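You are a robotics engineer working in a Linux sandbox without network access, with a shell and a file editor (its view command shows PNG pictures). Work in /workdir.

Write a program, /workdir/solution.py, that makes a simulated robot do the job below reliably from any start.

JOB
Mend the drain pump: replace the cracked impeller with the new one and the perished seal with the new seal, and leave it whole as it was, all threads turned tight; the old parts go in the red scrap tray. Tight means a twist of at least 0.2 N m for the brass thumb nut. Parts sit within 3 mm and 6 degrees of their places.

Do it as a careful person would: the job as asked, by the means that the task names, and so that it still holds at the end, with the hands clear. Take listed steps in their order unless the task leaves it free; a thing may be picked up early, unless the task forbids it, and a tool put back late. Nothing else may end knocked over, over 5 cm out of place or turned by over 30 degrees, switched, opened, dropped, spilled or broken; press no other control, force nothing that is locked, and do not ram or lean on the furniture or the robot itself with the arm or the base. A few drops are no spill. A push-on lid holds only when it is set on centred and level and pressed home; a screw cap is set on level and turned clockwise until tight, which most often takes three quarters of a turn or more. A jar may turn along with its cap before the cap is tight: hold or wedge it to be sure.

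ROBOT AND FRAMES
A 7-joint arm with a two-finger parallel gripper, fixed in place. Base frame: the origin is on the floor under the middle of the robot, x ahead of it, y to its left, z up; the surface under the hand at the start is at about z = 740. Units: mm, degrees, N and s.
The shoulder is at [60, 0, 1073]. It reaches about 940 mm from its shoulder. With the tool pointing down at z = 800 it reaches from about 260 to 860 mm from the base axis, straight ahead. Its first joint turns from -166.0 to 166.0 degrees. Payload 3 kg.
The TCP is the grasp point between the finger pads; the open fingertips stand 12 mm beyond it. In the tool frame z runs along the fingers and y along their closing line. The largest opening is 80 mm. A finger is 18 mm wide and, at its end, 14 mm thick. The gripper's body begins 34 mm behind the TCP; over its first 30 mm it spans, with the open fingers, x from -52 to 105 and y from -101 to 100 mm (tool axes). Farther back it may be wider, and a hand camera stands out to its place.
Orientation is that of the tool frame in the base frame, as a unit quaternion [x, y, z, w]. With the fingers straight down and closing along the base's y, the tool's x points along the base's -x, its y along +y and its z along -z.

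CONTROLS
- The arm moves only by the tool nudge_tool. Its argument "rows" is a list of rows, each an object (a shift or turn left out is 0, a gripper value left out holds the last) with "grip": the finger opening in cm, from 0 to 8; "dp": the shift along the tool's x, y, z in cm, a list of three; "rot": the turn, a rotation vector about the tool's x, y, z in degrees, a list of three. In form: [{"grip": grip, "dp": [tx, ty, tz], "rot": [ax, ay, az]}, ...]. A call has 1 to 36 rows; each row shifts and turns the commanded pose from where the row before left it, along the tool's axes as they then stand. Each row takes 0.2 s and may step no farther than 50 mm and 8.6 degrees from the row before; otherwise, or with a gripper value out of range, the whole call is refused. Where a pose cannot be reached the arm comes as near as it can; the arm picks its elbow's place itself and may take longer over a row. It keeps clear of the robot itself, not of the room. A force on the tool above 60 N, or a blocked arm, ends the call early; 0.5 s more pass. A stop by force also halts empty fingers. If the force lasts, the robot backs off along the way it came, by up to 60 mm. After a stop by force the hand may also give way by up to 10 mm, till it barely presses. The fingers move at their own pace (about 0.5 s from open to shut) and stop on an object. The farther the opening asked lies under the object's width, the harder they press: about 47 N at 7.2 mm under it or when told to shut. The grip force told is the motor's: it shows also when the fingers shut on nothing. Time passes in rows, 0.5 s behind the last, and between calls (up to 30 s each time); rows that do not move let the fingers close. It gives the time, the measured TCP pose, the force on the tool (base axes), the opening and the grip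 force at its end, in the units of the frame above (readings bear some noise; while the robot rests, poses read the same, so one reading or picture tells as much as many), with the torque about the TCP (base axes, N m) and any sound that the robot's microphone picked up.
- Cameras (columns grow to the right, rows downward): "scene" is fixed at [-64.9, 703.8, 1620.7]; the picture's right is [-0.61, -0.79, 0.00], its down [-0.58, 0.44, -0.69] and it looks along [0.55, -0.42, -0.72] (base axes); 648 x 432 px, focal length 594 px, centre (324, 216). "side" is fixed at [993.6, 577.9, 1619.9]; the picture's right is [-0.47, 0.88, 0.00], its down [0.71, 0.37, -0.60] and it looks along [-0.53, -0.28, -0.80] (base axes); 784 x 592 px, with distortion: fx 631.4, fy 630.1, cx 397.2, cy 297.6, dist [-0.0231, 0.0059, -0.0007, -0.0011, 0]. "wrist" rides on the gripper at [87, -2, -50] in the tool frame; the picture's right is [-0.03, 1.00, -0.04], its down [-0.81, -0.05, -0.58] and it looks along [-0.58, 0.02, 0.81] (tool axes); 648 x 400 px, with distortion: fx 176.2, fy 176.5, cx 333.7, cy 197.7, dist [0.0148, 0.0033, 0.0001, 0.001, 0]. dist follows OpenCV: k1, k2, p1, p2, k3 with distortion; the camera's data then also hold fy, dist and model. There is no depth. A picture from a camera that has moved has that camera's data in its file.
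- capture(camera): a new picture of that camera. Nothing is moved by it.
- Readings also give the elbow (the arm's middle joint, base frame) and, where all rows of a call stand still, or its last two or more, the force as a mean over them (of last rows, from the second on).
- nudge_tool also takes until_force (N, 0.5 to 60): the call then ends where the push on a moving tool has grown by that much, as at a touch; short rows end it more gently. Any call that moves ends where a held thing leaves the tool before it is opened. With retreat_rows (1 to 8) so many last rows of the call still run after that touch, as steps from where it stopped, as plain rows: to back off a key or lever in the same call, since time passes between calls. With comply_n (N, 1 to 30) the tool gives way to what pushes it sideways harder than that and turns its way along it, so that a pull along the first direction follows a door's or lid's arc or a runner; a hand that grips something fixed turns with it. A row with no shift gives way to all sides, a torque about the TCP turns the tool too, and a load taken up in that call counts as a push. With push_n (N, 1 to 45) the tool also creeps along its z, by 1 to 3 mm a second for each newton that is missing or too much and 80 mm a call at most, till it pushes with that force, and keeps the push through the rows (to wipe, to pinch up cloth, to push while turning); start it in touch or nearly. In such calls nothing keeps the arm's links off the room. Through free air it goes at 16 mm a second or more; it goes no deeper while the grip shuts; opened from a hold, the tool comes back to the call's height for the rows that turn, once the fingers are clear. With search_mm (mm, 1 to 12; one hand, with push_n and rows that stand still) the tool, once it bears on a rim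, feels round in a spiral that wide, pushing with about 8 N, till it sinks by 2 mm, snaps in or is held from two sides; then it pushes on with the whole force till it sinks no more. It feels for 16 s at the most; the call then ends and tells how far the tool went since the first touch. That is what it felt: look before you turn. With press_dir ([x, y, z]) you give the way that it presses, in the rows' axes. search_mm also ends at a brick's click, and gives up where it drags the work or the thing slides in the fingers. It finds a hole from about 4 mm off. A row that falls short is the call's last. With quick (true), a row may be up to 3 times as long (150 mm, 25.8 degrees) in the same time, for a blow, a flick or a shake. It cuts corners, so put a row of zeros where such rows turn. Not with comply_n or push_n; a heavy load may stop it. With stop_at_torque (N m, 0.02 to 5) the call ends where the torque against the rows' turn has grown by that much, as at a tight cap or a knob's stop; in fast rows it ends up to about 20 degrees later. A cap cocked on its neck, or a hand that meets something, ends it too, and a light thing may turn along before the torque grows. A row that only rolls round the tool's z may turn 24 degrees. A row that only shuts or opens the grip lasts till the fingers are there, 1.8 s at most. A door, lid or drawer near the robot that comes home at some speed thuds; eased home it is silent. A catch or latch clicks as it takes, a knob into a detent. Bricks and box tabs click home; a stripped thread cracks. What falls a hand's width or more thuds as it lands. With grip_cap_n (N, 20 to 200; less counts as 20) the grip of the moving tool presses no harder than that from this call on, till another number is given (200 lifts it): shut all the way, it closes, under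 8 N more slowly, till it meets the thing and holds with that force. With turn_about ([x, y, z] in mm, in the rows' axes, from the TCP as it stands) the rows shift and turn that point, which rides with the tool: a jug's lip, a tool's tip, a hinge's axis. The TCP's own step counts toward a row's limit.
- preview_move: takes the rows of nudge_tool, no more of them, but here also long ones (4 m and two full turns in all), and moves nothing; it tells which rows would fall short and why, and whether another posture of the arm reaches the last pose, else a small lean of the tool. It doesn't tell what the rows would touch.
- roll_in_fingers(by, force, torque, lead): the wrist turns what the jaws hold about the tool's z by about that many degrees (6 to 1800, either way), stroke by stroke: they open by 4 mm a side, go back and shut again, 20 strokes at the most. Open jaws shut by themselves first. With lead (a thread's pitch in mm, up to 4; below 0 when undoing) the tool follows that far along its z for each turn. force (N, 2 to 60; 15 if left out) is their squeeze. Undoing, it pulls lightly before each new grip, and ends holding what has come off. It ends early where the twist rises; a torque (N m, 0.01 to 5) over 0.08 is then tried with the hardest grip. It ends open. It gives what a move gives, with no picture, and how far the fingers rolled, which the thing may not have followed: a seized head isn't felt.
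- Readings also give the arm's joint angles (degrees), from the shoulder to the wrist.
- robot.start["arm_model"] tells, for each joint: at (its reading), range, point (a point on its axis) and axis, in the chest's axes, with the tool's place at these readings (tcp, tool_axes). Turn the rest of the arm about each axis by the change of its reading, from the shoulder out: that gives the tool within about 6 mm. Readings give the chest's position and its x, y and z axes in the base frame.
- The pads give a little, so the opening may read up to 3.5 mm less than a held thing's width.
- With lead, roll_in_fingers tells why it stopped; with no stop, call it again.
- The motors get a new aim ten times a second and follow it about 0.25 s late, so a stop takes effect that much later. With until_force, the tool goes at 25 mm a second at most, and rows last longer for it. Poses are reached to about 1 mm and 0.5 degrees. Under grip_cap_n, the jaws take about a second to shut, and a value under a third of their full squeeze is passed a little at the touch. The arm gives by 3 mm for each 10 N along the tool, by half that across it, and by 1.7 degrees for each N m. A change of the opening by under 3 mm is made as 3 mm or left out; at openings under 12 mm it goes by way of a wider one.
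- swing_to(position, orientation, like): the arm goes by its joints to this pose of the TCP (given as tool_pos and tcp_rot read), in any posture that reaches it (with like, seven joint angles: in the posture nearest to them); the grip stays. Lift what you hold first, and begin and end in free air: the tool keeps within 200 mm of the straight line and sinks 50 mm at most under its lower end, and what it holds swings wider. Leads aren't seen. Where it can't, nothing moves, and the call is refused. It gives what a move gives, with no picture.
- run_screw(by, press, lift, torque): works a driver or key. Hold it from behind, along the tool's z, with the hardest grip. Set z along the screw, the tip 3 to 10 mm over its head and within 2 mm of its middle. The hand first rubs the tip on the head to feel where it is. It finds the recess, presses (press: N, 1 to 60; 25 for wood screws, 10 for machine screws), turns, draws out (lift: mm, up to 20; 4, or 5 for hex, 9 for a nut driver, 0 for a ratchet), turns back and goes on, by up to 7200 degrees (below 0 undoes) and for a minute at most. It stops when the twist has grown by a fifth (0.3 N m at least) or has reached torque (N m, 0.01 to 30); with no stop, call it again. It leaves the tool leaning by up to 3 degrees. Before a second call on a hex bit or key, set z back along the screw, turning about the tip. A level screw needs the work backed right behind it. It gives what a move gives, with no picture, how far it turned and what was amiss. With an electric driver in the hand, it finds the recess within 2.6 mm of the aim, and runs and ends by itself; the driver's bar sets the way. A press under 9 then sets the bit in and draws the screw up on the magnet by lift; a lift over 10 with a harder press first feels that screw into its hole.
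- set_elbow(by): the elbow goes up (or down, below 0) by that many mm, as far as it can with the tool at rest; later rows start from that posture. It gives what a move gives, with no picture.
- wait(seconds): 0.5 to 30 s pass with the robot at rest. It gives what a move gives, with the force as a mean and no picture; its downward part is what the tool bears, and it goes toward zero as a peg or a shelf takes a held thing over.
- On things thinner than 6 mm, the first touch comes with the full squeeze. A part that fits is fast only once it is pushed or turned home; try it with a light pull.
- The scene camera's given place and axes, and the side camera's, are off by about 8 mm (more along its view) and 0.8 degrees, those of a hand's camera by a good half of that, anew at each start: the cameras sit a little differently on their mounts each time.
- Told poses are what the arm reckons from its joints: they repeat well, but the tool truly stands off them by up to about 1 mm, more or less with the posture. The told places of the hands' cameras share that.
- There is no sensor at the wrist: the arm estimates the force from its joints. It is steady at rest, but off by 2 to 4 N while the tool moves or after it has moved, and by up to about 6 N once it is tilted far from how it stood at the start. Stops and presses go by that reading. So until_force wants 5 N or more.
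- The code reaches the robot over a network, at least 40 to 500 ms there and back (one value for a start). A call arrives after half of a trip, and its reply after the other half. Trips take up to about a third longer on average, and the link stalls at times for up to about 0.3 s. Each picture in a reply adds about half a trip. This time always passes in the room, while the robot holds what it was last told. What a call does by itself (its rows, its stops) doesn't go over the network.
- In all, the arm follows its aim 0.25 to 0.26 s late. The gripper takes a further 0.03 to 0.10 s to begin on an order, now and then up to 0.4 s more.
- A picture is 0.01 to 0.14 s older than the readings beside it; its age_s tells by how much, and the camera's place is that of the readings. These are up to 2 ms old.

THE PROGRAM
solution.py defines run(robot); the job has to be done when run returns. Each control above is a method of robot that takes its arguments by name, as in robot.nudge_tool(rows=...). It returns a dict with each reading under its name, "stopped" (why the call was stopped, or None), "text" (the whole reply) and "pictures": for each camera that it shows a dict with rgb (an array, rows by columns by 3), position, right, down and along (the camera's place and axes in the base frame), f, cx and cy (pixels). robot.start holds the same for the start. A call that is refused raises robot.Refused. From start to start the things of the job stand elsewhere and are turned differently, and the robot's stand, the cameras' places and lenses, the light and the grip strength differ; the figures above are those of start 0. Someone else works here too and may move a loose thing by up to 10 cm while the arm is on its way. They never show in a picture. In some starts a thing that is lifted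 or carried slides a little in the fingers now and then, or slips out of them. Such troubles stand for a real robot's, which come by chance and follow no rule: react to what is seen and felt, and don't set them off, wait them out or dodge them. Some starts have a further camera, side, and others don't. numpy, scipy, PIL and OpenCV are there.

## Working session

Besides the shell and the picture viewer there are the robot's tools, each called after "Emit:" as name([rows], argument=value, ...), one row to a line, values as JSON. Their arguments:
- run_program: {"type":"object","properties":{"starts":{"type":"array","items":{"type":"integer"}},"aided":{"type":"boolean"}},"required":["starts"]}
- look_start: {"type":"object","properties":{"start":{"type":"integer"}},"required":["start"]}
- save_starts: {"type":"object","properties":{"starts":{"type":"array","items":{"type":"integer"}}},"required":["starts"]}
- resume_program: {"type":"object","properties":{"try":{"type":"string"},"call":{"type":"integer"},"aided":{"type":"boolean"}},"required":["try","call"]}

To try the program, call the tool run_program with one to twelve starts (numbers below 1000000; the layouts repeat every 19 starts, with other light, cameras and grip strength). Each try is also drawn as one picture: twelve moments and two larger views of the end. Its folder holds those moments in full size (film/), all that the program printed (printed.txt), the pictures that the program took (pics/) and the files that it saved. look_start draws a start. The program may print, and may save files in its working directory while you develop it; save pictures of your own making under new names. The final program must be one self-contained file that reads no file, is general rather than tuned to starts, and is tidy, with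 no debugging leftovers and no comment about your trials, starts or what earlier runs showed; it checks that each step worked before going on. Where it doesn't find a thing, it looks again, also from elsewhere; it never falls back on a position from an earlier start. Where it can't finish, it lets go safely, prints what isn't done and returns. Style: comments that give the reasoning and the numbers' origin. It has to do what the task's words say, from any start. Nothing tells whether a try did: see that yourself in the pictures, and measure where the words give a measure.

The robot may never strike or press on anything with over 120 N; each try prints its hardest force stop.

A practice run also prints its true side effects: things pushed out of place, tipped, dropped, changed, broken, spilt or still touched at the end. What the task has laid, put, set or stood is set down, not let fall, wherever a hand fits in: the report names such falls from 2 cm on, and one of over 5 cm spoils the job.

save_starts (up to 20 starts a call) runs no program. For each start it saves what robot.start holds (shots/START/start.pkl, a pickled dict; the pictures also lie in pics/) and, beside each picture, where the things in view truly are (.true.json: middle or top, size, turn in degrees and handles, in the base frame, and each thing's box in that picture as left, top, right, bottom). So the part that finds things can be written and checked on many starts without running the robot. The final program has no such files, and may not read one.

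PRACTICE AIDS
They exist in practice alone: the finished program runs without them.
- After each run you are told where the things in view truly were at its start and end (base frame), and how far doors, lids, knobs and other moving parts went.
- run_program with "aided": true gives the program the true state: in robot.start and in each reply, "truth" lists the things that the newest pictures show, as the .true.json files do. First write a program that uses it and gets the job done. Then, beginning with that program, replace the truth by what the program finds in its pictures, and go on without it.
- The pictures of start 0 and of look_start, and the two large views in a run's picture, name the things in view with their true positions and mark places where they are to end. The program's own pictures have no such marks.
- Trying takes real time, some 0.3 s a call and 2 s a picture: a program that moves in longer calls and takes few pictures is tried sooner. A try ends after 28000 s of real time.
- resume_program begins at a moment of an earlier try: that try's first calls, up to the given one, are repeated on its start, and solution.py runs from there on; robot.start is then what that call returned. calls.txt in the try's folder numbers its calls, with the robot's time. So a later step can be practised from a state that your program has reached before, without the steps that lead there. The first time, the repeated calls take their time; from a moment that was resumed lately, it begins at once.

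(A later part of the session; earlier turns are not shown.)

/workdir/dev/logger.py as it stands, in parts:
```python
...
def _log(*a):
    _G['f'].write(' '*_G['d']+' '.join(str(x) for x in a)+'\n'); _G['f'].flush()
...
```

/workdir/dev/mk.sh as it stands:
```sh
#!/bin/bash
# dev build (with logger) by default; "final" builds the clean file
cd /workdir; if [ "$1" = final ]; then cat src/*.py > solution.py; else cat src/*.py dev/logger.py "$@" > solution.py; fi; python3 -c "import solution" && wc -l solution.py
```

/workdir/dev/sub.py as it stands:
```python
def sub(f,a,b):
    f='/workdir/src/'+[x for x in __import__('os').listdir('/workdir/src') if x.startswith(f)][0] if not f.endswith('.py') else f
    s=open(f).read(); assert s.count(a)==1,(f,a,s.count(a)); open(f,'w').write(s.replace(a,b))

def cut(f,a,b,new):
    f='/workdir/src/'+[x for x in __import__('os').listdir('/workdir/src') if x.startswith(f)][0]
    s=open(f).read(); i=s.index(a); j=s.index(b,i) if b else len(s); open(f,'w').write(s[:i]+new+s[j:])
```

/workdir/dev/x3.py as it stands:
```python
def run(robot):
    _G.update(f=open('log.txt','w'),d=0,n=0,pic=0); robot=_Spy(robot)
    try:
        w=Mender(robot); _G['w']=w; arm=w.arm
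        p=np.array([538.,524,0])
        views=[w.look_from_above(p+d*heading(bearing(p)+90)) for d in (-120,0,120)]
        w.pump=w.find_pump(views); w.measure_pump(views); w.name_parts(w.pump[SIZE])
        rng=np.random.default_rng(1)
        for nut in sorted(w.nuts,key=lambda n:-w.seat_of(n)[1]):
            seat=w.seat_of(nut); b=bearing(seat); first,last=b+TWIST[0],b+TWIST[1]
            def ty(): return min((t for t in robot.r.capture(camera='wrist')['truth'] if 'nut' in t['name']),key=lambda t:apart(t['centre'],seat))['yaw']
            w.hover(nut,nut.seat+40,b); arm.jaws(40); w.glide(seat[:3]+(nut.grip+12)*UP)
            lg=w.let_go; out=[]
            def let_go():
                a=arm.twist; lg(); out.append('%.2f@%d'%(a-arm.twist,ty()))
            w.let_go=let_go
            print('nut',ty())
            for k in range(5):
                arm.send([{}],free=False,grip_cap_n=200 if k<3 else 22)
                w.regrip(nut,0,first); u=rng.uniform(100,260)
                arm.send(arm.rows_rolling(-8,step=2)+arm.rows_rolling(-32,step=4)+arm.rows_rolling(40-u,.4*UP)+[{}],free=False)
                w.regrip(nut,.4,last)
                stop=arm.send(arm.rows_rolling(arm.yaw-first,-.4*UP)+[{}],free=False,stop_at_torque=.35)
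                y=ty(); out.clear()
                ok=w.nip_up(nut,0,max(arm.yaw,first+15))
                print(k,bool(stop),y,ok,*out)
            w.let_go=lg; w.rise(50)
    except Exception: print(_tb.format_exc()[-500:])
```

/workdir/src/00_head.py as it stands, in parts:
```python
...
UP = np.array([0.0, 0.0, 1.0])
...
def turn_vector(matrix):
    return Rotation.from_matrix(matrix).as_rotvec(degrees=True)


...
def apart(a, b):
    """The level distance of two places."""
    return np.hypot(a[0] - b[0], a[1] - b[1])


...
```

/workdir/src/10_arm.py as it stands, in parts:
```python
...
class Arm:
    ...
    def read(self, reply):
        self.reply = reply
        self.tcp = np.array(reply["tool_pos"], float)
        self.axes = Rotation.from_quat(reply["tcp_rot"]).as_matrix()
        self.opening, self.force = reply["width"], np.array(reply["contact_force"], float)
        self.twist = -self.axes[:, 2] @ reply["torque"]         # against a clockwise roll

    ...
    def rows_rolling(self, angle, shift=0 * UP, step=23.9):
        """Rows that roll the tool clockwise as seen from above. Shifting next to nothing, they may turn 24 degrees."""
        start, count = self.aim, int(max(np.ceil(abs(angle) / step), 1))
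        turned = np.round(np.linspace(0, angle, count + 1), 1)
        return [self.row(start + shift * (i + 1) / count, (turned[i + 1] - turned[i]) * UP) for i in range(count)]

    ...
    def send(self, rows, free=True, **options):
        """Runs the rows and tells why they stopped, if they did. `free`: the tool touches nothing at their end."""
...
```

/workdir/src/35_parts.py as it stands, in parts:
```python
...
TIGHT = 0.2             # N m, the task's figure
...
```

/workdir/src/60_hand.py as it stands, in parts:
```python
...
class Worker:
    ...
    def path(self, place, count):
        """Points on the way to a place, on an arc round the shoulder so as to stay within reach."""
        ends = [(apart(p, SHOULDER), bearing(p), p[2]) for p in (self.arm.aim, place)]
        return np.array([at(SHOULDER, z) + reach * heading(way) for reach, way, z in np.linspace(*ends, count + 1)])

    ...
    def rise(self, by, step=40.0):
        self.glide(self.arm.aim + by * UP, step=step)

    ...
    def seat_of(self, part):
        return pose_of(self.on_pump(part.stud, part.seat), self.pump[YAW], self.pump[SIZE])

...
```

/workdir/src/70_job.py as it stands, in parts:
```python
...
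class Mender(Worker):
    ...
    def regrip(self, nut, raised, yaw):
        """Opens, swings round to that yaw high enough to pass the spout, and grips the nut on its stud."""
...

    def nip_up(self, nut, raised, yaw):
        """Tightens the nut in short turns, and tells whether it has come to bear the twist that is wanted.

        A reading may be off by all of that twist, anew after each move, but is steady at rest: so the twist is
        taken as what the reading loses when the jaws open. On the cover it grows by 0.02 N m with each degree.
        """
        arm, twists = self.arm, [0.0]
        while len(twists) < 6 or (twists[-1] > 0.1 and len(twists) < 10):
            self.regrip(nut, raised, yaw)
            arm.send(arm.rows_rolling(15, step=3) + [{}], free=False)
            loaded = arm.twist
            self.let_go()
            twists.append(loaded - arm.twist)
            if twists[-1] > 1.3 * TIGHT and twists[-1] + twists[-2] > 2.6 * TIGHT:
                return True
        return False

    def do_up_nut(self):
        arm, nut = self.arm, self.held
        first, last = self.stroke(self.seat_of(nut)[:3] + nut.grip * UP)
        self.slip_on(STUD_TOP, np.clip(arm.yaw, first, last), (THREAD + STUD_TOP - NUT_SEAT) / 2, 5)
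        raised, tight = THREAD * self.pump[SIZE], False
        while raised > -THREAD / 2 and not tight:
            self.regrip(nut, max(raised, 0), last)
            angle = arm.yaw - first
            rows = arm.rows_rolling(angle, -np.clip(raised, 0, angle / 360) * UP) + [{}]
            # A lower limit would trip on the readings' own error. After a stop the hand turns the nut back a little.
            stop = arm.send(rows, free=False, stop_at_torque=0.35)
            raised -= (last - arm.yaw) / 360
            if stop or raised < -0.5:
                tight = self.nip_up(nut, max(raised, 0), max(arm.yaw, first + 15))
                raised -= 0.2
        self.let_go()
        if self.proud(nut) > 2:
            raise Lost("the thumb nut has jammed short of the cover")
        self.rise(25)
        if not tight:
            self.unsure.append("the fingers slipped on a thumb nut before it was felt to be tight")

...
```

```bash
cd /workdir && awk '/> nip_up/{p=1;print "--"} p&&/#/&&!/ v[0-9]/{print} /< nip_up/{p=0}' runs/064_start122/log.txt | awk '{$1=$1};1' | sed -e 's/ t[0-9.]* / /' -e 's/ q .*//' | head -62
```

```text
--
#30 n6 [531.9, 579.5, 845.1] [ 0. 0. 55.] F [0.0, -0.2, 1.0] Tz 0.38 w 35.0 g 0.0
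#31 n2 [531.7, 579.7, 845.2] [ 0. 0. 55.] F [-0.4, -1.1, 1.8] Tz 0.66 w 27.7 g 58.8
#32 n6 [531.8, 579.7, 845.2] [-0. -0.1 41.4] F [1.1, -1.8, 1.3] Tz 1.2 w 28.1 g 59.3
#33 n2 [531.8, 579.7, 845.3] [-0. -0.1 39.7] F [0.3, -0.4, 1.8] Tz 0.37 w 42.2 g 0.2
--
#41 n6 [531.7, 580.1, 844.9] [-0.1 0.2 47.8] F [0.5, -0.3, 0.7] Tz 0.27 w 35.3 g 0.1
#42 n2 [531.8, 579.9, 844.9] [-0.1 0.2 47.8] F [1.4, -0.5, 1.2] Tz 0.27 w 28.1 g 58.9
#43 n6 [531.9, 579.8, 844.9] [-0. 0.3 33. ] F [1.7, -0.7, 0.6] Tz 0.48 w 28.1 g 59.2
#44 n2 [531.9, 579.8, 844.8] [-0. 0.3 32.6] F [1.1, -0.4, 0.0] Tz 0.07 w 42.2 g 0.1
#45 n6 [532.0, 578.8, 844.4] [-0.2 0.2 47.5] F [0.2, -1.1, 0.7] Tz 0.17 w 35.3 g 0.0
#46 n2 [531.7, 579.2, 844.7] [ 0. 0.1 47.5] F [-0.4, -1.4, 2.4] Tz 0.11 w 28.1 g 59.6
#47 n6 [531.6, 579.2, 844.6] [ 0. 0. 33.] F [1.7, 3.8, 0.7] Tz 0.74 w 28.1 g 59.0
#48 n2 [531.6, 579.2, 844.6] [ 0. 0. 32.4] F [0.1, -0.2, 0.9] Tz 0.28 w 42.2 g 0.0
--
#56 n6 [530.9, 579.1, 845.3] [ 0.1 -0.1 137.7] F [0.8, 0.6, 0.8] Tz 0.28 w 35.3 g 0.1
#57 n2 [530.9, 579.2, 845.3] [ 0.1 -0.1 137.7] F [0.0, 0.1, 2.0] Tz 0.37 w 28.5 g 59.5
#58 n6 [530.9, 579.2, 845.1] [ 0.1 -0.2 123.3] F [-0.2, 0.9, 0.6] Tz 0.57 w 28.5 g 59.2
#59 n2 [530.8, 579.2, 845.0] [ 0.1 -0.2 123.2] F [0.5, -0.4, 1.2] Tz 0.24 w 42.6 g 0.1
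#60 n5 [531.6, 579.4, 845.0] [ -0. -0.3 137.8] F [0.5, 0.3, 0.6] Tz 0.26 w 35.3 g 0.0
#61 n2 [531.2, 579.2, 845.0] [ 0.1 -0.2 137.5] F [0.4, 1.2, 0.4] Tz -0.16 w 28.1 g 59.8
#62 n6 [531.1, 579.2, 844.9] [ 0.3 0. 123.7] F [1.7, 0.1, 1.7] Tz 0.72 w 27.7 g 59.3
#63 n2 [531.1, 579.1, 844.5] [ 0.5 0.1 123.4] F [0.4, -1.7, 0.7] Tz 0.38 w 41.8 g 0.0
--
#71 n6 [530.8, 579.3, 845.0] [ 0.3 0.1 -28.9] F [0.5, -0.1, 0.4] Tz 0.44 w 35.0 g 0.0
#72 n2 [530.9, 579.3, 845.1] [ 0.3 0.1 -28.9] F [1.4, 0.9, 0.4] Tz 0.44 w 28.9 g 17.8
#73 n6 [530.9, 579.1, 845.1] [ 0.1 0.4 -43.7] F [2.5, 0.3, 0.7] Tz 0.37 w 28.9 g 19.0
#74 n2 [530.9, 579.1, 845.1] [ 0.1 0.4 -43.7] F [0.9, -0.7, 0.8] Tz 0.17 w 41.8 g 0.1
#75 n6 [531.3, 579.2, 845.2] [ -0.1 0.1 -29.2] F [-0.7, -0.2, 1.4] Tz 0.34 w 35.0 g 0.1
#76 n2 [531.1, 578.9, 844.7] [ -0.1 0.1 -29.1] F [-0.3, -1.2, 1.1] Tz 0.43 w 28.9 g 17.6
#77 n6 [530.6, 579.3, 845.1] [ -0. 0.1 -43.8] F [1.7, 1.3, 0.7] Tz 0.4 w 28.9 g 18.8
#78 n2 [530.6, 579.3, 845.0] [ -0.1 0.1 -43.9] F [0.0, 0.1, 0.8] Tz 0.25 w 41.8 g 0.0
#79 n6 [530.3, 579.2, 845.4] [ -0.1 0.1 -29. ] F [0.6, -1.4, -0.3] Tz 0.22 w 35.0 g 0.1
#80 n2 [530.4, 579.5, 845.5] [ -0.1 0.1 -29. ] F [1.1, -0.4, -0.7] Tz 0.21 w 28.5 g 18.2
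#81 n6 [530.5, 579.4, 845.6] [ -0.1 -0. -44. ] F [2.6, 0.4, 1.0] Tz 0.35 w 28.9 g 18.7
#82 n2 [530.5, 579.4, 845.6] [ -0.1 -0. -44. ] F [0.6, -1.0, 0.9] Tz 0.19 w 41.8 g 0.0
#83 n6 [530.4, 579.4, 844.6] [ -0.1 -0. -29.1] F [-0.1, -0.6, 0.1] Tz 0.2 w 35.0 g 0.1
#84 n2 [530.4, 579.5, 844.8] [ -0.1 -0. -29.1] F [1.0, 0.5, 0.2] Tz 0.22 w 28.9 g 17.6
#85 n6 [530.4, 579.5, 844.8] [ -0.1 -0. -43.8] F [1.6, 0.4, 1.2] Tz 0.38 w 28.9 g 19.8
#86 n2 [530.4, 579.5, 844.8] [ -0.1 -0. -44.4] F [0.5, -0.3, 1.5] Tz 0.22 w 42.2 g 0.1
#87 n6 [530.4, 579.5, 845.6] [ -0.1 -0. -29. ] F [-0.4, -1.6, 0.2] Tz 0.44 w 35.0 g 0.0
#88 n2 [530.3, 579.5, 845.6] [ -0.1 -0. -29. ] F [0.7, -0.2, 0.2] Tz 0.44 w 28.5 g 17.6
#89 n6 [530.5, 579.4, 845.6] [ -0.1 -0. -43.9] F [0.6, -0.3, -0.4] Tz 0.32 w 28.9 g 20.1
#90 n2 [530.5, 579.4, 845.6] [ -0.1 -0. -44. ] F [0.1, -0.6, -0.5] Tz 0.17 w 41.8 g 0.1
#91 n5 [530.1, 579.5, 844.8] [ -0.3 0.1 -29.1] F [-0.6, 0.1, 0.7] Tz 0.17 w 35.0 g 0.0
#92 n2 [530.4, 579.5, 844.8] [ -0.1 -0. -29. ] F [0.2, 0.5, 1.5] Tz 0.16 w 28.5 g 17.3
#93 n6 [530.5, 579.4, 844.8] [ -0.1 -0. -44. ] F [3.2, 1.5, -0.1] Tz 0.59 w 28.9 g 20.0
#94 n2 [530.5, 579.4, 844.8] [ -0.1 -0. -44. ] F [2.2, 0.3, 0.1] Tz 0.38 w 42.2 g 0.0
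#95 n6 [530.6, 579.3, 845.4] [ 0. 0. -29.2] F [-0.1, 0.1, 1.5] Tz 0.49 w 35.0 g 0.0
#96 n2 [530.8, 579.2, 845.4] [ 0. 0. -29.1] F [0.6, 1.2, 1.4] Tz 0.55 w 28.5 g 17.8
#97 n6 [530.2, 579.7, 845.4] [ -0.1 -0. -44. ] F [0.5, -2.2, 1.3] Tz 0.35 w 28.9 g 19.6
#98 n2 [530.4, 579.5, 845.4] [ -0.1 -0.1 -44. ] F [1.9, -2.0, 0.1] Tz 0.28 w 41.8 g 0.0
--
#106 n6 [530.5, 579.9, 845.1] [ 0. -0.1 131.3] F [-0.3, 1.1, 0.8] Tz 0.39 w 35.3 g 0.0
#107 n2 [530.5, 579.8, 845.1] [ 0. -0.1 131.3] F [-1.4, -1.6, 2.9] Tz 0.44 w 28.1 g 18.4
#108 n6 [530.6, 579.1, 845.2] [ 0.1 -0.1 116.7] F [-1.3, -1.1, 1.5] Tz 0.52 w 28.9 g 22.2
#109 n2 [530.6, 579.1, 845.3] [ 0.2 -0.1 116.5] F [-1.0, -0.4, 0.5] Tz 0.3 w 42.2 g 0.0
#110 n5 [530.5, 579.3, 845.0] [ 0. -0.1 131.6] F [1.2, -0.9, 1.8] Tz 0.22 w 35.0 g 0.1
#111 n2 [530.5, 579.4, 845.0] [ 0. -0.1 131.5] F [1.2, 0.9, 1.9] Tz 0.2 w 28.1 g 17.9
#112 n6 [530.7, 578.8, 845.0] [ 0.1 0.2 116.6] F [0.6, -1.8, 0.9] Tz 0.45 w 28.9 g 22.1
#113 n2 [530.7, 578.8, 845.0] [ 0.1 0.2 116.5] F [1.0, -0.5, 0.7] Tz 0.25 w 42.2 g 0.1
#114 n6 [530.6, 579.4, 844.7] [ 0.1 0.2 131. ] F [0.6, -1.6, -0.4] Tz 0.39 w 35.0 g 0.1
```

```bash
cd /workdir && python3 - <<'E'
s=open('dev/x3.py').read()
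i=s.index("            lg=w.let_go"); j=s.index("    except Exception")
s=s[:i]+'''            y0=ty(); print('nut',y0)
            for k in range(4):
                w.regrip(nut,0,first); u=60 if k<2 else 250
                arm.send(arm.rows_rolling(-8,step=2)+arm.rows_rolling(-32,step=4)+arm.rows_rolling(40-u,(u>100)*.4*UP)+[{}],free=False)
                if u>100:
                    w.regrip(nut,.4,last); arm.send(arm.rows_rolling(185,-.4*UP)+[{}],free=False)
                out=[]
                for i in range(11):
                    w.regrip(nut,0,b+(0,70,0,-60)[k]); g=arm.twist
                    arm.send(arm.rows_rolling(12,step=3)+[{}],free=False); a=arm.twist; R=arm.axes
                    arm.send([{}]*3,free=False); a2=arm.twist
                    w.let_go(); d=a2-arm.twist
                    out.append('%d:%.2f(%.2f,%.1f)'%(ty(),d,a-a2,turn_vector(R.T@arm.axes)[2]))
                    if d>.6: break
                print(k,*[o.replace('0.','.') for o in out])
            w.rise(50)
'''+s[j:]
open('dev/x3.py','w').write(s)
E
dev/mk.sh dev/x3.py
```

```text
1957 solution.py
```

Emit:
resume_program(try="059_start122", call=394, aided=true)

```text
start 122: the simulator could not run this start; take another
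```

```bash
cd /workdir; ls -d runs/06*; ls runs/065_start122 2>/dev/null | head; cat runs/065_start122/printed.txt 2>/dev/null; tail -3 runs/065_start122/log.txt 2>/dev/null | cut -c1-200; df -h /workdir | tail -1; du -sh runs
```

```text
runs/060_start122
runs/061_start122
runs/062_start122
runs/063_start122
runs/064_start122
runs/065_start122
log.txt
pics
printed.txt
solution.py
v001.pkl
v002.pkl
v003.pkl
v004.pkl
v005.pkl
v006.pkl
nut 88.0
0 136:.00(-.01,-.1) 125:.01(-.01,.0) 113:.08(.00,.0) 101:-.18(.31,.3) 90:-.00(.27,.3) 82:-.01(.49,.7) 75:-.22(.74,.6) 68:.64(-.26,1.1)
1 108:.01(.01,.1) 96:.18(-.21,.1) 86:-.32(.61,.3) 74:.23(-.02,.5) 67:.02(.85,.7) 66:.06(.41,1.4) 66:.74(.16,1.1)
 < take_hold True
 in_hand ([ 0.2  -0.   19.61],44.98)
#117 t963.2 n5  [531.6, 580.2, 844.7] [ 0.   0.1 38.9] F [0.1, 0.4, 0.5] Tz 0.5 w 28.5 g 59.3 q 9.2 16.3 
/dev/vda        252G  8.8G   73G  11% /
7.0G	runs
```

```bash
cd /workdir; grep '#' runs/065_start122/log.txt | tail -12 | awk '{$1=$1};1' | cut -c1-140; ls -l --time-style=full-iso runs/065_start122 | cut -c30- ; ls -l --time-style=full-iso runs/064_start122 | cut -c30- | head -4; ls runs/065_start122/pics | wc -l; python3 - <<'E'
import sys; sys.path.insert(0,'dev')
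from sub import *
cut('70','    def nip_up(self, nut, raised, yaw):','    def do_up_nut(self):','''    def nip_up(self, nut, raised, yaw):
        """Tightens the nut in short turns, and tells whether it has come to bear the twist that is wanted.

        A reading may be off by all of that twist, anew after each move, but the error holds at rest: so the
        twist is taken as what the reading loses when the jaws open. On the cover, each turn adds some 0.2 N m.
        """
        arm, surplus = self.arm, 0.0
        for count in range(12):
            self.regrip(nut, raised, yaw)
            arm.send(arm.rows_rolling(15, step=3) + [{}], free=False)
            loaded = arm.twist
            self.let_go()
            # The thread chatters, so the surplus is summed until it is more than twice what is wanted.
            surplus = max(surplus + loaded - arm.twist - TIGHT, 0)
            if surplus > 2.5 * TIGHT:
                return True
            if count >= 4 and not surplus:
                break
        return False

''')
E
```

```text
#106 t945.1 n22 [530.3, 579.6, 845.8] [ 0. 0. -153.8] F [-3.4, -3.4, 1.0] Tz 0.09 w 27.7 g 58.8 q 37.4 -138.8
#107 t947.5 n6 [531.5, 580.0, 845.0] [ 0. 0. -116.1] F [-0.2, -0.7, 0.5] Tz 0.4 w 35.0 g 0.1 q 42.0 -174.6
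#108 t948.7 n2 [531.3, 580.2, 845.1] [ 0. 0. -116.1] F [-1.0, 0.2, -0.1] Tz 0.38 w 28.1 g 59.4 q 42.1 -174.5
#109 t951.1 n9 [531.2, 579.9, 844.5] [ 0.1 0.1 58.7] F [-2.8, -2.2, 1.9] Tz 0.43 w 28.1 g 59.2 q 12.6 -2.0
#110 t953.1 n6 [531.6, 580.3, 844.8] [ 0. 0.1 50.8] F [0.7, -0.9, 1.3] Tz 0.34 w 35.3 g 0.1 q 11.3 5.4
#111 t954.6 n2 [531.6, 580.3, 845.0] [ 0. 0.1 50.8] F [0.2, -0.3, 0.8] Tz 0.36 w 27.7 g 58.9 q 11.3 5.4
#112 t956.2 n5 [531.6, 580.3, 845.0] [-0.1 0. 39. ] F [-0.8, -1.7, 2.1] Tz 0.23 w 27.7 g 58.3 q 9.3 16.2
#113 t957.4 n3 [531.6, 580.3, 845.0] [-0.1 0. 39. ] F [-1.6, -2.6, 2.1] Tz 0.29 w 27.7 g 59.3 q 9.3 16.2
#114 t958.6 n2 [531.7, 580.3, 845.0] [-0.1 0. 39. ] F [-0.1, -0.8, 0.9] Tz 0.31 w 41.8 g 0.0 q 9.3 16.2
#115 t960.4 n5 [531.4, 580.3, 844.6] [ 0. 0.1 50.7] F [-0.3, -0.4, 0.2] Tz 0.31 w 35.0 g 0.0 q 11.3 5.4
#116 t961.6 n2 [531.5, 580.3, 844.8] [ 0. 0.1 50.7] F [0.3, 0.1, 0.5] Tz 0.32 w 28.5 g 59.0 q 11.3 5.4
#117 t963.2 n5 [531.6, 580.2, 844.7] [ 0. 0.1 38.9] F [0.1, 0.4, 0.5] Tz 0.5 w 28.5 g 59.3 q 9.2 16.3

83 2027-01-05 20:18:38.535472921 +0000 log.txt
96 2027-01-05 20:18:27.141492520 +0000 pics
57 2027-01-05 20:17:32.848606313 +0000 printed.txt
17 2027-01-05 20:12:05.829335328 +0000 solution.py
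71 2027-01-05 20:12:12.511956399 +0000 v001.pkl
07 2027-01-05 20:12:14.296813033 +0000 v002.pkl
05 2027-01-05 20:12:16.097160636 +0000 v003.pkl
11 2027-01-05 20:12:21.179166553 +0000 v004.pkl
87 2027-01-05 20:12:23.359946253 +0000 v005.pkl
96 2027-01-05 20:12:24.982191066 +0000 v006.pkl
86 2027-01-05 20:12:26.615594639 +0000 v007.pkl
29 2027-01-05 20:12:42.422528897 +0000 v008.pkl

201 1970-01-01 00:00:00.000000000 +0000 calls.txt
096 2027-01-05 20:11:14.520592485 +0000 film
932 1970-01-01 00:00:00.000000000 +0000 film.png
50
```

```bash
cd /workdir && cat >> dev/logger.py <<'E'
_nip=Mender.nip_up
def _nip2(w,nut,raised,yaw):
    seat=w.seat_of(nut); arm=w.arm; lg=w.let_go
    def ty():
        T=w.robot.capture(camera='wrist').get('truth') or []
        return min((t for t in T if 'nut' in t['name']),key=lambda t:apart(t['centre'],seat),default={'yaw':999})['yaw']
    out=['r%.1f g%.0f @%d'%(raised,arm.reply['gripper_force'],ty())]
    def let_go():
        a=arm.twist; lg(); out.append(('%.2f@%d'%(a-arm.twist,ty())).replace('0.','.'))
    w.let_go=let_go
    try: r=_nip(w,nut,raised,yaw)
    finally: del w.let_go
    _log('NIP',r,*out); return r
Mender.nip_up=_nip2
E
dev/mk.sh; for d in runs/0{28,29,32,36,42,43,45,52,57,58}_start*; do echo -n "$(basename $d | sed 's/.*start//'):$(grep -o ' g [0-9.]*' $d/log.txt | sort -k2 -n | tail -8 | head -1 | cut -c4-5) "; done; echo; cat dev/sm.py | head -40
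```

```text
1945 solution.py
1:68 13:34 6:59 8:51 0:47 10:61 2:54 3:33 4:42 5:63 7:64 9:65 0:47 11:65 12:64 14:67 15:48 16:40 17:55 18:54 19:52 20:62 21:55 22:34 23:51 24:46 25:66 26:56 27:45 28:62 29:40 30:56 31:33 32:65 33:64 34:46 35:62 36:36 37:33 38:54 32:65 35:62 39:56 40:39 41:54 42:52 43:40 44:66 45:59 46:34 47:65 48:46 47:65 49:67 50:43 51:61 52:52 53:63 54:65 55:52 56:45 57:33 58:41 59:39 59:39 60:50 61:64 62:59 63:37 64:46 65:40 66:56 67:35 68:64 69:53 70:62 71:41 72:50 73:62 74:64 75:45 76:61 77:58 78:32 79:47 80:63 81:47 82:65 60:50 80:63 83:41 84:54 85:58 86:66 87:53 88:41 
import sys,glob,re
for run in sys.argv[1:]:
  for d in sorted(glob.glob(f'/workdir/runs/{int(run):03d}_start*'),key=lambda x:int(x.split('start')[1])):
    L=[l.strip() for l in open(d+'/log.txt')]; o=[]; cnt=0; lk=[]
    def flush():
        global cnt
        if cnt: o.append(f'r{cnt}'); cnt=0
    wr=None; stock=False
    for i,l in enumerate(L):
        if l.startswith('STATE take_stock'): stock=True
        if l.startswith('> regrip'): cnt+=1; continue
        e=None
        if l.startswith('> wring'): wr=0
        elif wr is not None:
            if l[0]=='#' and re.search(r' n[345] ',l): wr+=1
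            else: o.append(f'w{wr}'); wr=None
        if m:=re.match(r'> (undo_nut|lift_off \w|fit_\w\w|do_up|scrap$)',l): e={'undo_nut':'|U','do_up':'|D','is_tight':'t'}.get(m[1],'|'+m[1].replace('lift_off ','off-'))
        elif m:=re.match(r'< proud (\S+)',l): e=f'p{float(m[1]):.1f}'
        elif 'search_mm' in l: e='S'
        elif 'STOP' in l and 'torque' in l.split('STOP')[1]: e='T'
        elif l.startswith('< is_tight'): t=[float(re.search(r'Tz (\S+)',x)[1]) for x in L[i-8:i] if x[0]=='#'][-4:]; e='/'.join(f'{x-t[0]:.2f}'[1:] for x in t[1:])+l[11]
        elif 'LEFT' in l: e='left'
        elif 'passed its' in l: e='FORCE'
        elif l.startswith('!') and not L[i-1].startswith('!'): e='!'+l.split('(',1)[1][5:34]
        elif l.startswith('> find_part') and stock: e='f'
        elif l.startswith('< spot False'): e='nospot'
        elif l.startswith('< take_hold False'): e='nohold'
        elif stock and l.startswith('L 1v') and float(l.split()[-1])<.235: e='L'+l.split()[-1]
        elif l.startswith('SLID'): e=l
        if m:=re.search(r'(sound|heard)\S*=(.*)',l):
            if m[2] not in('None','[]',''): e=(e or '')+'<'+m[2][:20]+'>'
        if e: flush(); o.append(e)
    flush(); print(d.split('start')[1]+':',*o)
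```

Emit:
run_program(starts=[78,57,3,46,1,14,89,90], aided=true)

```text
start 78: the program ran to its end; ended at 687 s after 341 calls; force stops 0; side effects: pump cover is still touched; picture: runs/066_start78/film.png
truly, at the start (base frame, mm): drain pump middle [467.0, 391.0, 788.0], turned -142.0 degrees; new impeller middle [524.0, 240.0, 751.0], turned 33.0 degrees; new seal middle [668.0, 121.0, 748.0], turned -68.0 degrees; pump cover middle [467.0, 391.0, 840.0], turned -142.0 degrees; brass thumb nut middle [510.0, 424.0, 834.0], turned -142.0 degrees; brass thumb nut middle [424.0, 357.0, 834.0], turned -142.0 degrees; perished seal middle [467.0, 391.0, 816.0], turned -142.0 degrees; pump scrap top [332.0, 613.0, 737.0], turned -89.0 degrees; spares board middle [619.0, 101.0, 739.0], turned -68.0 degrees
truly, at the end (base frame, mm): drain pump middle [466.0, 390.0, 788.0], turned -141.0 degrees; new impeller middle [466.0, 389.0, 820.0], turned 41.0 degrees; new seal middle [467.0, 390.0, 816.0], turned -52.0 degrees; pump cover middle [467.0, 389.0, 840.0], turned -141.0 degrees; brass thumb nut middle [687.0, 410.0, 742.0], turned -85.0 degrees; brass thumb nut middle [423.0, 356.0, 834.0], turned -144.0 degrees; perished seal middle [368.0, 606.0, 741.0], turned -91.0 degrees; pump scrap top [332.0, 614.0, 737.0], turned -89.0 degrees; red scrap tray middle [332.0, 614.0, 746.0], turned -89.0 degrees; spares board middle [619.0, 101.0, 739.0], turned -68.0 degrees; lubricant can middle [115.0, 529.0, 828.0], turned 19.0 degrees
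y", line 1207, in let_go
    self.arm.jaws(self.held.open)
                  ^^^^^^^^^^^^^^
AttributeError: 'NoneType' object has no attribute 'open'

start 57: the program ran to its end; ended at 660 s after 330 calls; force stops 0; side effects: the hand isn't clear of pump cover; picture: runs/066_start57/film.png
truly, at the start (base frame, mm): drain pump middle [443.0, 399.0, 794.0], turned -72.0 degrees; new impeller middle [480.0, 152.0, 757.0], turned -1.0 degrees; new seal middle [544.0, 36.0, 756.0], turned -79.0 degrees; pump cover middle [443.0, 399.0, 845.0], turned -72.0 degrees; brass thumb nut middle [426.0, 450.0, 840.0], turned -72.0 degrees; brass thumb nut middle [461.0, 348.0, 840.0], turned -72.0 degrees; cracked impeller middle [443.0, 399.0, 826.0], turned -72.0 degrees; pump scrap top [548.0, 588.0, 744.0], turned -133.0 degrees; peaches jar middle [336.0, 182.0, 803.0], turned 137.0 degrees; spares board middle [497.0, 27.0, 746.0], turned -79.0 degrees
truly, at the end (base frame, mm): drain pump middle [443.0, 398.0, 794.0], turned -72.0 degrees; new impeller middle [443.0, 398.0, 826.0], turned -12.0 degrees; new seal middle [444.0, 398.0, 822.0], turned 21.0 degrees; pump cover middle [443.0, 398.0, 845.0], turned -72.0 degrees; brass thumb nut middle [394.0, 620.0, 748.0], turned -3.0 degrees; brass thumb nut middle [460.0, 347.0, 840.0], turned 45.0 degrees; cracked impeller middle [572.0, 539.0, 761.0], turned 99.0 degrees; perished seal middle [530.0, 591.0, 747.0], turned -134.0 degrees; pump scrap top [549.0, 589.0, 744.0], turned -133.0 degrees; peaches jar middle [336.0, 182.0, 803.0], turned 137.0 degrees; red scrap tray middle [549.0, 589.0, 752.0], turned -133.0 degrees; brown carton back bottom flap middle [362.0, 253.0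, 598.0], turned to 0.0 degrees (shut 90.0, open 0.0); brown carton back wall middle [394.0, 170.0, 598.0], turned to 178.0 degrees (shut 90.0, open 0.0); spares board middle [497.0, 27.0, 746.0], turned -79.0 degrees
truly, parts that move: brown carton back bottom flap turns from 90 (shut) to 0 (open) degrees: 0 at the start, 0 to 0 on the way, 0 at the end; brown carton back wall turns from 90 (shut) to 0 (open) degrees: 178 at the start, 178 to 178 on the way, 178 at the end
y", line 1207, in let_go
    self.arm.jaws(self.held.open)
                  ^^^^^^^^^^^^^^
AttributeError: 'NoneType' object has no attribute 'open'

start 3: the program ran to its end; ended at 665 s after 328 calls; force stops 0; side effects: the hand isn't clear of pump cover; picture: runs/066_start3/film.png
truly, at the start (base frame, mm): drain pump middle [643.0, 250.0, 795.0], turned -131.0 degrees; new impeller middle [531.0, 41.0, 764.0], turned -63.0 degrees; new seal middle [579.0, -26.0, 756.0], turned -109.0 degrees; pump cover middle [643.0, 250.0, 846.0], turned -131.0 degrees; brass thumb nut middle [679.0, 291.0, 841.0], turned -131.0 degrees; brass thumb nut middle [607.0, 209.0, 841.0], turned -131.0 degrees; perished seal middle [643.0, 250.0, 823.0], turned -131.0 degrees; pump scrap top [508.0, 541.0, 744.0], turned -89.0 degrees; spares board middle [529.0, -9.0, 746.0], turned -110.0 degrees; pickles jar middle [360.0, 318.0, 803.0], turned 93.0 degrees
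truly, at the end (base frame, mm): drain pump middle [642.0, 250.0, 795.0], turned -131.0 degrees; new impeller middle [642.0, 250.0, 827.0], turned -72.0 degrees; new seal middle [643.0, 250.0, 823.0], turned -42.0 degrees; pump cover middle [643.0, 250.0, 846.0], turned -131.0 degrees; brass thumb nut middle [675.0, 444.0, 749.0], turned 20.0 degrees; brass thumb nut middle [607.0, 209.0, 841.0], turned 5.0 degrees; cracked impeller middle [456.0, 523.0, 762.0], turned -112.0 degrees; perished seal middle [544.0, 530.0, 748.0], turned -91.0 degrees; pump scrap top [508.0, 541.0, 744.0], turned -89.0 degrees; spares board middle [529.0, -9.0, 746.0], turned -110.0 degrees; pickles jar middle [360.0, 318.0, 803.0], turned 93.0 degrees; red scrap tray middle [508.0, 541.0, 753.0], turned -89.0 degrees
Trying again, as the thumb nut slipped from the fingers.
y", line 1207, in let_go
    self.arm.jaws(self.held.open)
                  ^^^^^^^^^^^^^^
AttributeError: 'NoneType' object has no attribute 'open'

start 46: the program ran to its end; ended at 606 s after 331 calls; force stops 0; side effects: the hand isn't clear of pump cover; picture: runs/066_start46/film.png
truly, at the start (base frame, mm): drain pump middle [540.0, 525.0, 787.0], turned -85.0 degrees; new impeller middle [386.0, 321.0, 749.0], turned -46.0 degrees; new seal middle [636.0, 236.0, 747.0], turned -71.0 degrees; pump cover middle [540.0, 524.0, 840.0], turned -85.0 degrees; brass thumb nut middle [534.0, 580.0, 835.0], turned -85.0 degrees; brass thumb nut middle [545.0, 469.0, 835.0], turned -85.0 degrees; perished seal middle [540.0, 525.0, 816.0], turned -85.0 degrees; pump scrap top [483.0, 749.0, 736.0], turned -116.0 degrees; spares board middle [591.0, 221.0, 737.0], turned -71.0 degrees
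truly, at the end (base frame, mm): drain pump middle [539.0, 524.0, 787.0], turned -85.0 degrees; new impeller middle [539.0, 524.0, 820.0], turned -25.0 degrees; new seal middle [540.0, 524.0, 816.0], turned 6.0 degrees; pump cover middle [540.0, 525.0, 840.0], turned -85.0 degrees; brass thumb nut middle [490.0, 321.0, 740.0], turned 28.0 degrees; brass thumb nut middle [545.0, 469.0, 835.0], turned -22.0 degrees; cracked impeller middle [431.0, 747.0, 753.0], turned -81.0 degrees; perished seal middle [508.0, 720.0, 739.0], turned -113.0 degrees; pump scrap top [490.0, 753.0, 736.0], turned -114.0 degrees; hand cream tube middle [342.0, 480.0, 824.0], turned -126.0 degrees; spares board middle [591.0, 221.0, 737.0], turned -71.0 degrees; red scrap tray middle [490.0, 753.0, 745.0], turned -114.0 degrees; peaches jar middle [908.0, 250.0, 794.0], turned -160.0 degrees
y", line 1207, in let_go
    self.arm.jaws(self.held.open)
                  ^^^^^^^^^^^^^^
AttributeError: 'NoneType' object has no attribute 'open'

start 1: the program ran to its end; ended at 641 s after 346 calls; force stops 0; side effects: the hand isn't clear of pump base; picture: runs/066_start1/film.png
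truly, at the start (base frame, mm): drain pump middle [485.0, 474.0, 785.0], turned -49.0 degrees; new impeller middle [644.0, 141.0, 750.0], turned 175.0 degrees; new seal middle [543.0, 122.0, 749.0], turned -75.0 degrees; pump cover middle [485.0, 474.0, 833.0], turned -49.0 degrees; brass thumb nut middle [452.0, 512.0, 828.0], turned -49.0 degrees; brass thumb nut middle [519.0, 435.0, 828.0], turned -49.0 degrees; perished seal middle [485.0, 474.0, 811.0], turned -49.0 degrees; pump scrap top [352.0, 611.0, 738.0], turned -66.0 degrees; rice box middle [381.0, 292.0, 829.0], turned 67.0 degrees
truly, at the end (base frame, mm): drain pump middle [484.0, 473.0, 785.0], turned -49.0 degrees; new impeller middle [485.0, 473.0, 815.0], turned -166.0 degrees; new seal middle [485.0, 473.0, 811.0], turned 41.0 degrees; pump cover middle [485.0, 474.0, 833.0], turned -49.0 degrees; brass thumb nut middle [227.0, 513.0, 742.0], turned 97.0 degrees; brass thumb nut middle [518.0, 435.0, 828.0], turned -15.0 degrees; perished seal middle [391.0, 612.0, 741.0], turned -66.0 degrees; pump scrap top [352.0, 613.0, 738.0], turned -66.0 degrees; rice box middle [381.0, 292.0, 829.0], turned 67.0 degrees; red scrap tray middle [352.0, 613.0, 747.0], turned -66.0 degrees; spares board middle [491.0, 109.0, 740.0], turned -75.0 degrees; hand cream tube middle [769.0, 145.0, 826.0], turned 116.0 degrees
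Trying again, as the cover slipped from the fingers.
Trying again, as the cover slipped from the fingers.
y", line 1207, in let_go
    self.arm.jaws(self.held.open)
                  ^^^^^^^^^^^^^^
AttributeError: 'NoneType' object has no attribute 'open'

start 14: the program ran to its end; ended at 660 s after 323 calls; force stops 0; side effects: the hand isn't clear of pump cover; picture: runs/066_start14/film.png
truly, at the start (base frame, mm): drain pump middle [747.0, 319.0, 799.0], turned -41.0 degrees; new impeller middle [507.0, 222.0, 762.0], turned 83.0 degrees; new seal middle [667.0, 12.0, 761.0], turned -114.0 degrees; pump cover middle [747.0, 319.0, 849.0], turned -41.0 degrees; brass thumb nut middle [707.0, 354.0, 844.0], turned -41.0 degrees; brass thumb nut middle [788.0, 284.0, 844.0], turned -41.0 degrees; perished seal middle [747.0, 319.0, 826.0], turned -41.0 degrees; pump scrap top [591.0, 520.0, 750.0], turned -109.0 degrees
truly, at the end (base frame, mm): drain pump middle [747.0, 319.0, 799.0], turned -42.0 degrees; new impeller middle [747.0, 319.0, 830.0], turned 78.0 degrees; new seal middle [747.0, 319.0, 826.0], turned 48.0 degrees; pump cover middle [747.0, 319.0, 849.0], turned -42.0 degrees; brass thumb nut middle [533.0, 313.0, 754.0], turned 36.0 degrees; brass thumb nut middle [787.0, 283.0, 844.0], turned -44.0 degrees; cracked impeller middle [537.0, 518.0, 766.0], turned -28.0 degrees; perished seal middle [621.0, 497.0, 753.0], turned 71.0 degrees; pump scrap top [592.0, 521.0, 750.0], turned -109.0 degrees; spares board middle [622.0, 32.0, 752.0], turned -114.0 degrees; red scrap tray middle [592.0, 521.0, 758.0], turned -109.0 degrees
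y", line 1207, in let_go
    self.arm.jaws(self.held.open)
                  ^^^^^^^^^^^^^^
AttributeError: 'NoneType' object has no attribute 'open'

start 89: the program ran to its end; ended at 676 s after 331 calls; force stops 0; side effects: pump cover is still touched; picture: runs/066_start89/film.png
truly, at the start (base frame, mm): drain pump middle [514.0, 474.0, 794.0], turned -148.0 degrees; new impeller middle [588.0, 324.0, 757.0], turned -67.0 degrees; new seal middle [590.0, 104.0, 756.0], turned -99.0 degrees; pump cover middle [514.0, 474.0, 846.0], turned -148.0 degrees; brass thumb nut middle [561.0, 503.0, 840.0], turned -148.0 degrees; brass thumb nut middle [468.0, 445.0, 840.0], turned -148.0 degrees; perished seal middle [514.0, 474.0, 823.0], turned -148.0 degrees; pump scrap top [482.0, 700.0, 744.0], turned -60.0 degrees
truly, at the end (base frame, mm): drain pump middle [514.0, 474.0, 794.0], turned -148.0 degrees; new impeller middle [514.0, 474.0, 826.0], turned -89.0 degrees; new seal middle [514.0, 474.0, 823.0], turned -58.0 degrees; pump cover middle [515.0, 474.0, 846.0], turned -148.0 degrees; brass thumb nut middle [687.0, 349.0, 748.0], turned -34.0 degrees; brass thumb nut middle [468.0, 445.0, 840.0], turned -146.0 degrees; perished seal middle [523.0, 693.0, 748.0], turned -87.0 degrees; pump scrap top [483.0, 701.0, 744.0], turned -60.0 degrees; red scrap tray middle [483.0, 701.0, 753.0], turned -60.0 degrees; peas tin middle [743.0, 591.0, 795.0], turned -133.0 degrees; spares board middle [540.0, 112.0, 746.0], turned -99.0 degrees
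y", line 1207, in let_go
    self.arm.jaws(self.held.open)
                  ^^^^^^^^^^^^^^
AttributeError: 'NoneType' object has no attribute 'open'

start 90: the program ran to its end; ended at 663 s after 333 calls; force stops 0; side effects: the hand isn't clear of pump nut1; picture: runs/066_start90/film.png
truly, at the start (base frame, mm): drain pump middle [747.0, 319.0, 799.0], turned -41.0 degrees; new impeller middle [507.0, 222.0, 762.0], turned 83.0 degrees; new seal middle [667.0, 12.0, 761.0], turned -114.0 degrees; pump cover middle [747.0, 319.0, 849.0], turned -41.0 degrees; brass thumb nut middle [707.0, 354.0, 844.0], turned -41.0 degrees; brass thumb nut middle [788.0, 284.0, 844.0], turned -41.0 degrees; perished seal middle [747.0, 319.0, 826.0], turned -41.0 degrees; pump scrap top [591.0, 520.0, 750.0], turned -108.0 degrees
truly, at the end (base frame, mm): drain pump middle [747.0, 318.0, 799.0], turned -42.0 degrees; new impeller middle [747.0, 318.0, 830.0], turned 78.0 degrees; new seal middle [748.0, 318.0, 826.0], turned 49.0 degrees; pump cover middle [746.0, 318.0, 849.0], turned -42.0 degrees; brass thumb nut middle [532.0, 312.0, 754.0], turned 33.0 degrees; brass thumb nut middle [787.0, 283.0, 844.0], turned -52.0 degrees; perished seal middle [621.0, 496.0, 753.0], turned 68.0 degrees; pump scrap top [592.0, 522.0, 750.0], turned -108.0 degrees; spares board middle [622.0, 33.0, 752.0], turned -114.0 degrees; red scrap tray middle [592.0, 522.0, 758.0], turned -108.0 degrees
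y", line 1207, in let_go
    self.arm.jaws(self.held.open)
                  ^^^^^^^^^^^^^^
AttributeError: 'NoneType' object has no attribute 'open'
```

```bash
cd /workdir; for d in runs/066_*; do echo -n "${d##*start}: "; grep -h NIP $d/log.txt | awk '{$1=$1};1'; done
```

```text
1: NIP True r0.3 g68 @-4 .76@-15
14: NIP True r0.0 g67 @-32 .45@-43 .48@-44
3: NIP True r1.0 g34 @17 .44@6 .40@5 .46@5
46: NIP True r1.9 g34 @-8 .52@-21 .35@-22 .41@-22
57: NIP True r0.0 g33 @59 .48@46 .54@45
78: NIP True r0.0 g32 @-133 .33@-142 .19@-143 .17@-144 .35@-144 .47@-144
89: NIP True r0.5 g41 @-145 .27@-146 .53@-146 .31@-146
90: NIP True r0.0 g63 @-40 .58@-52 .72@-52
```

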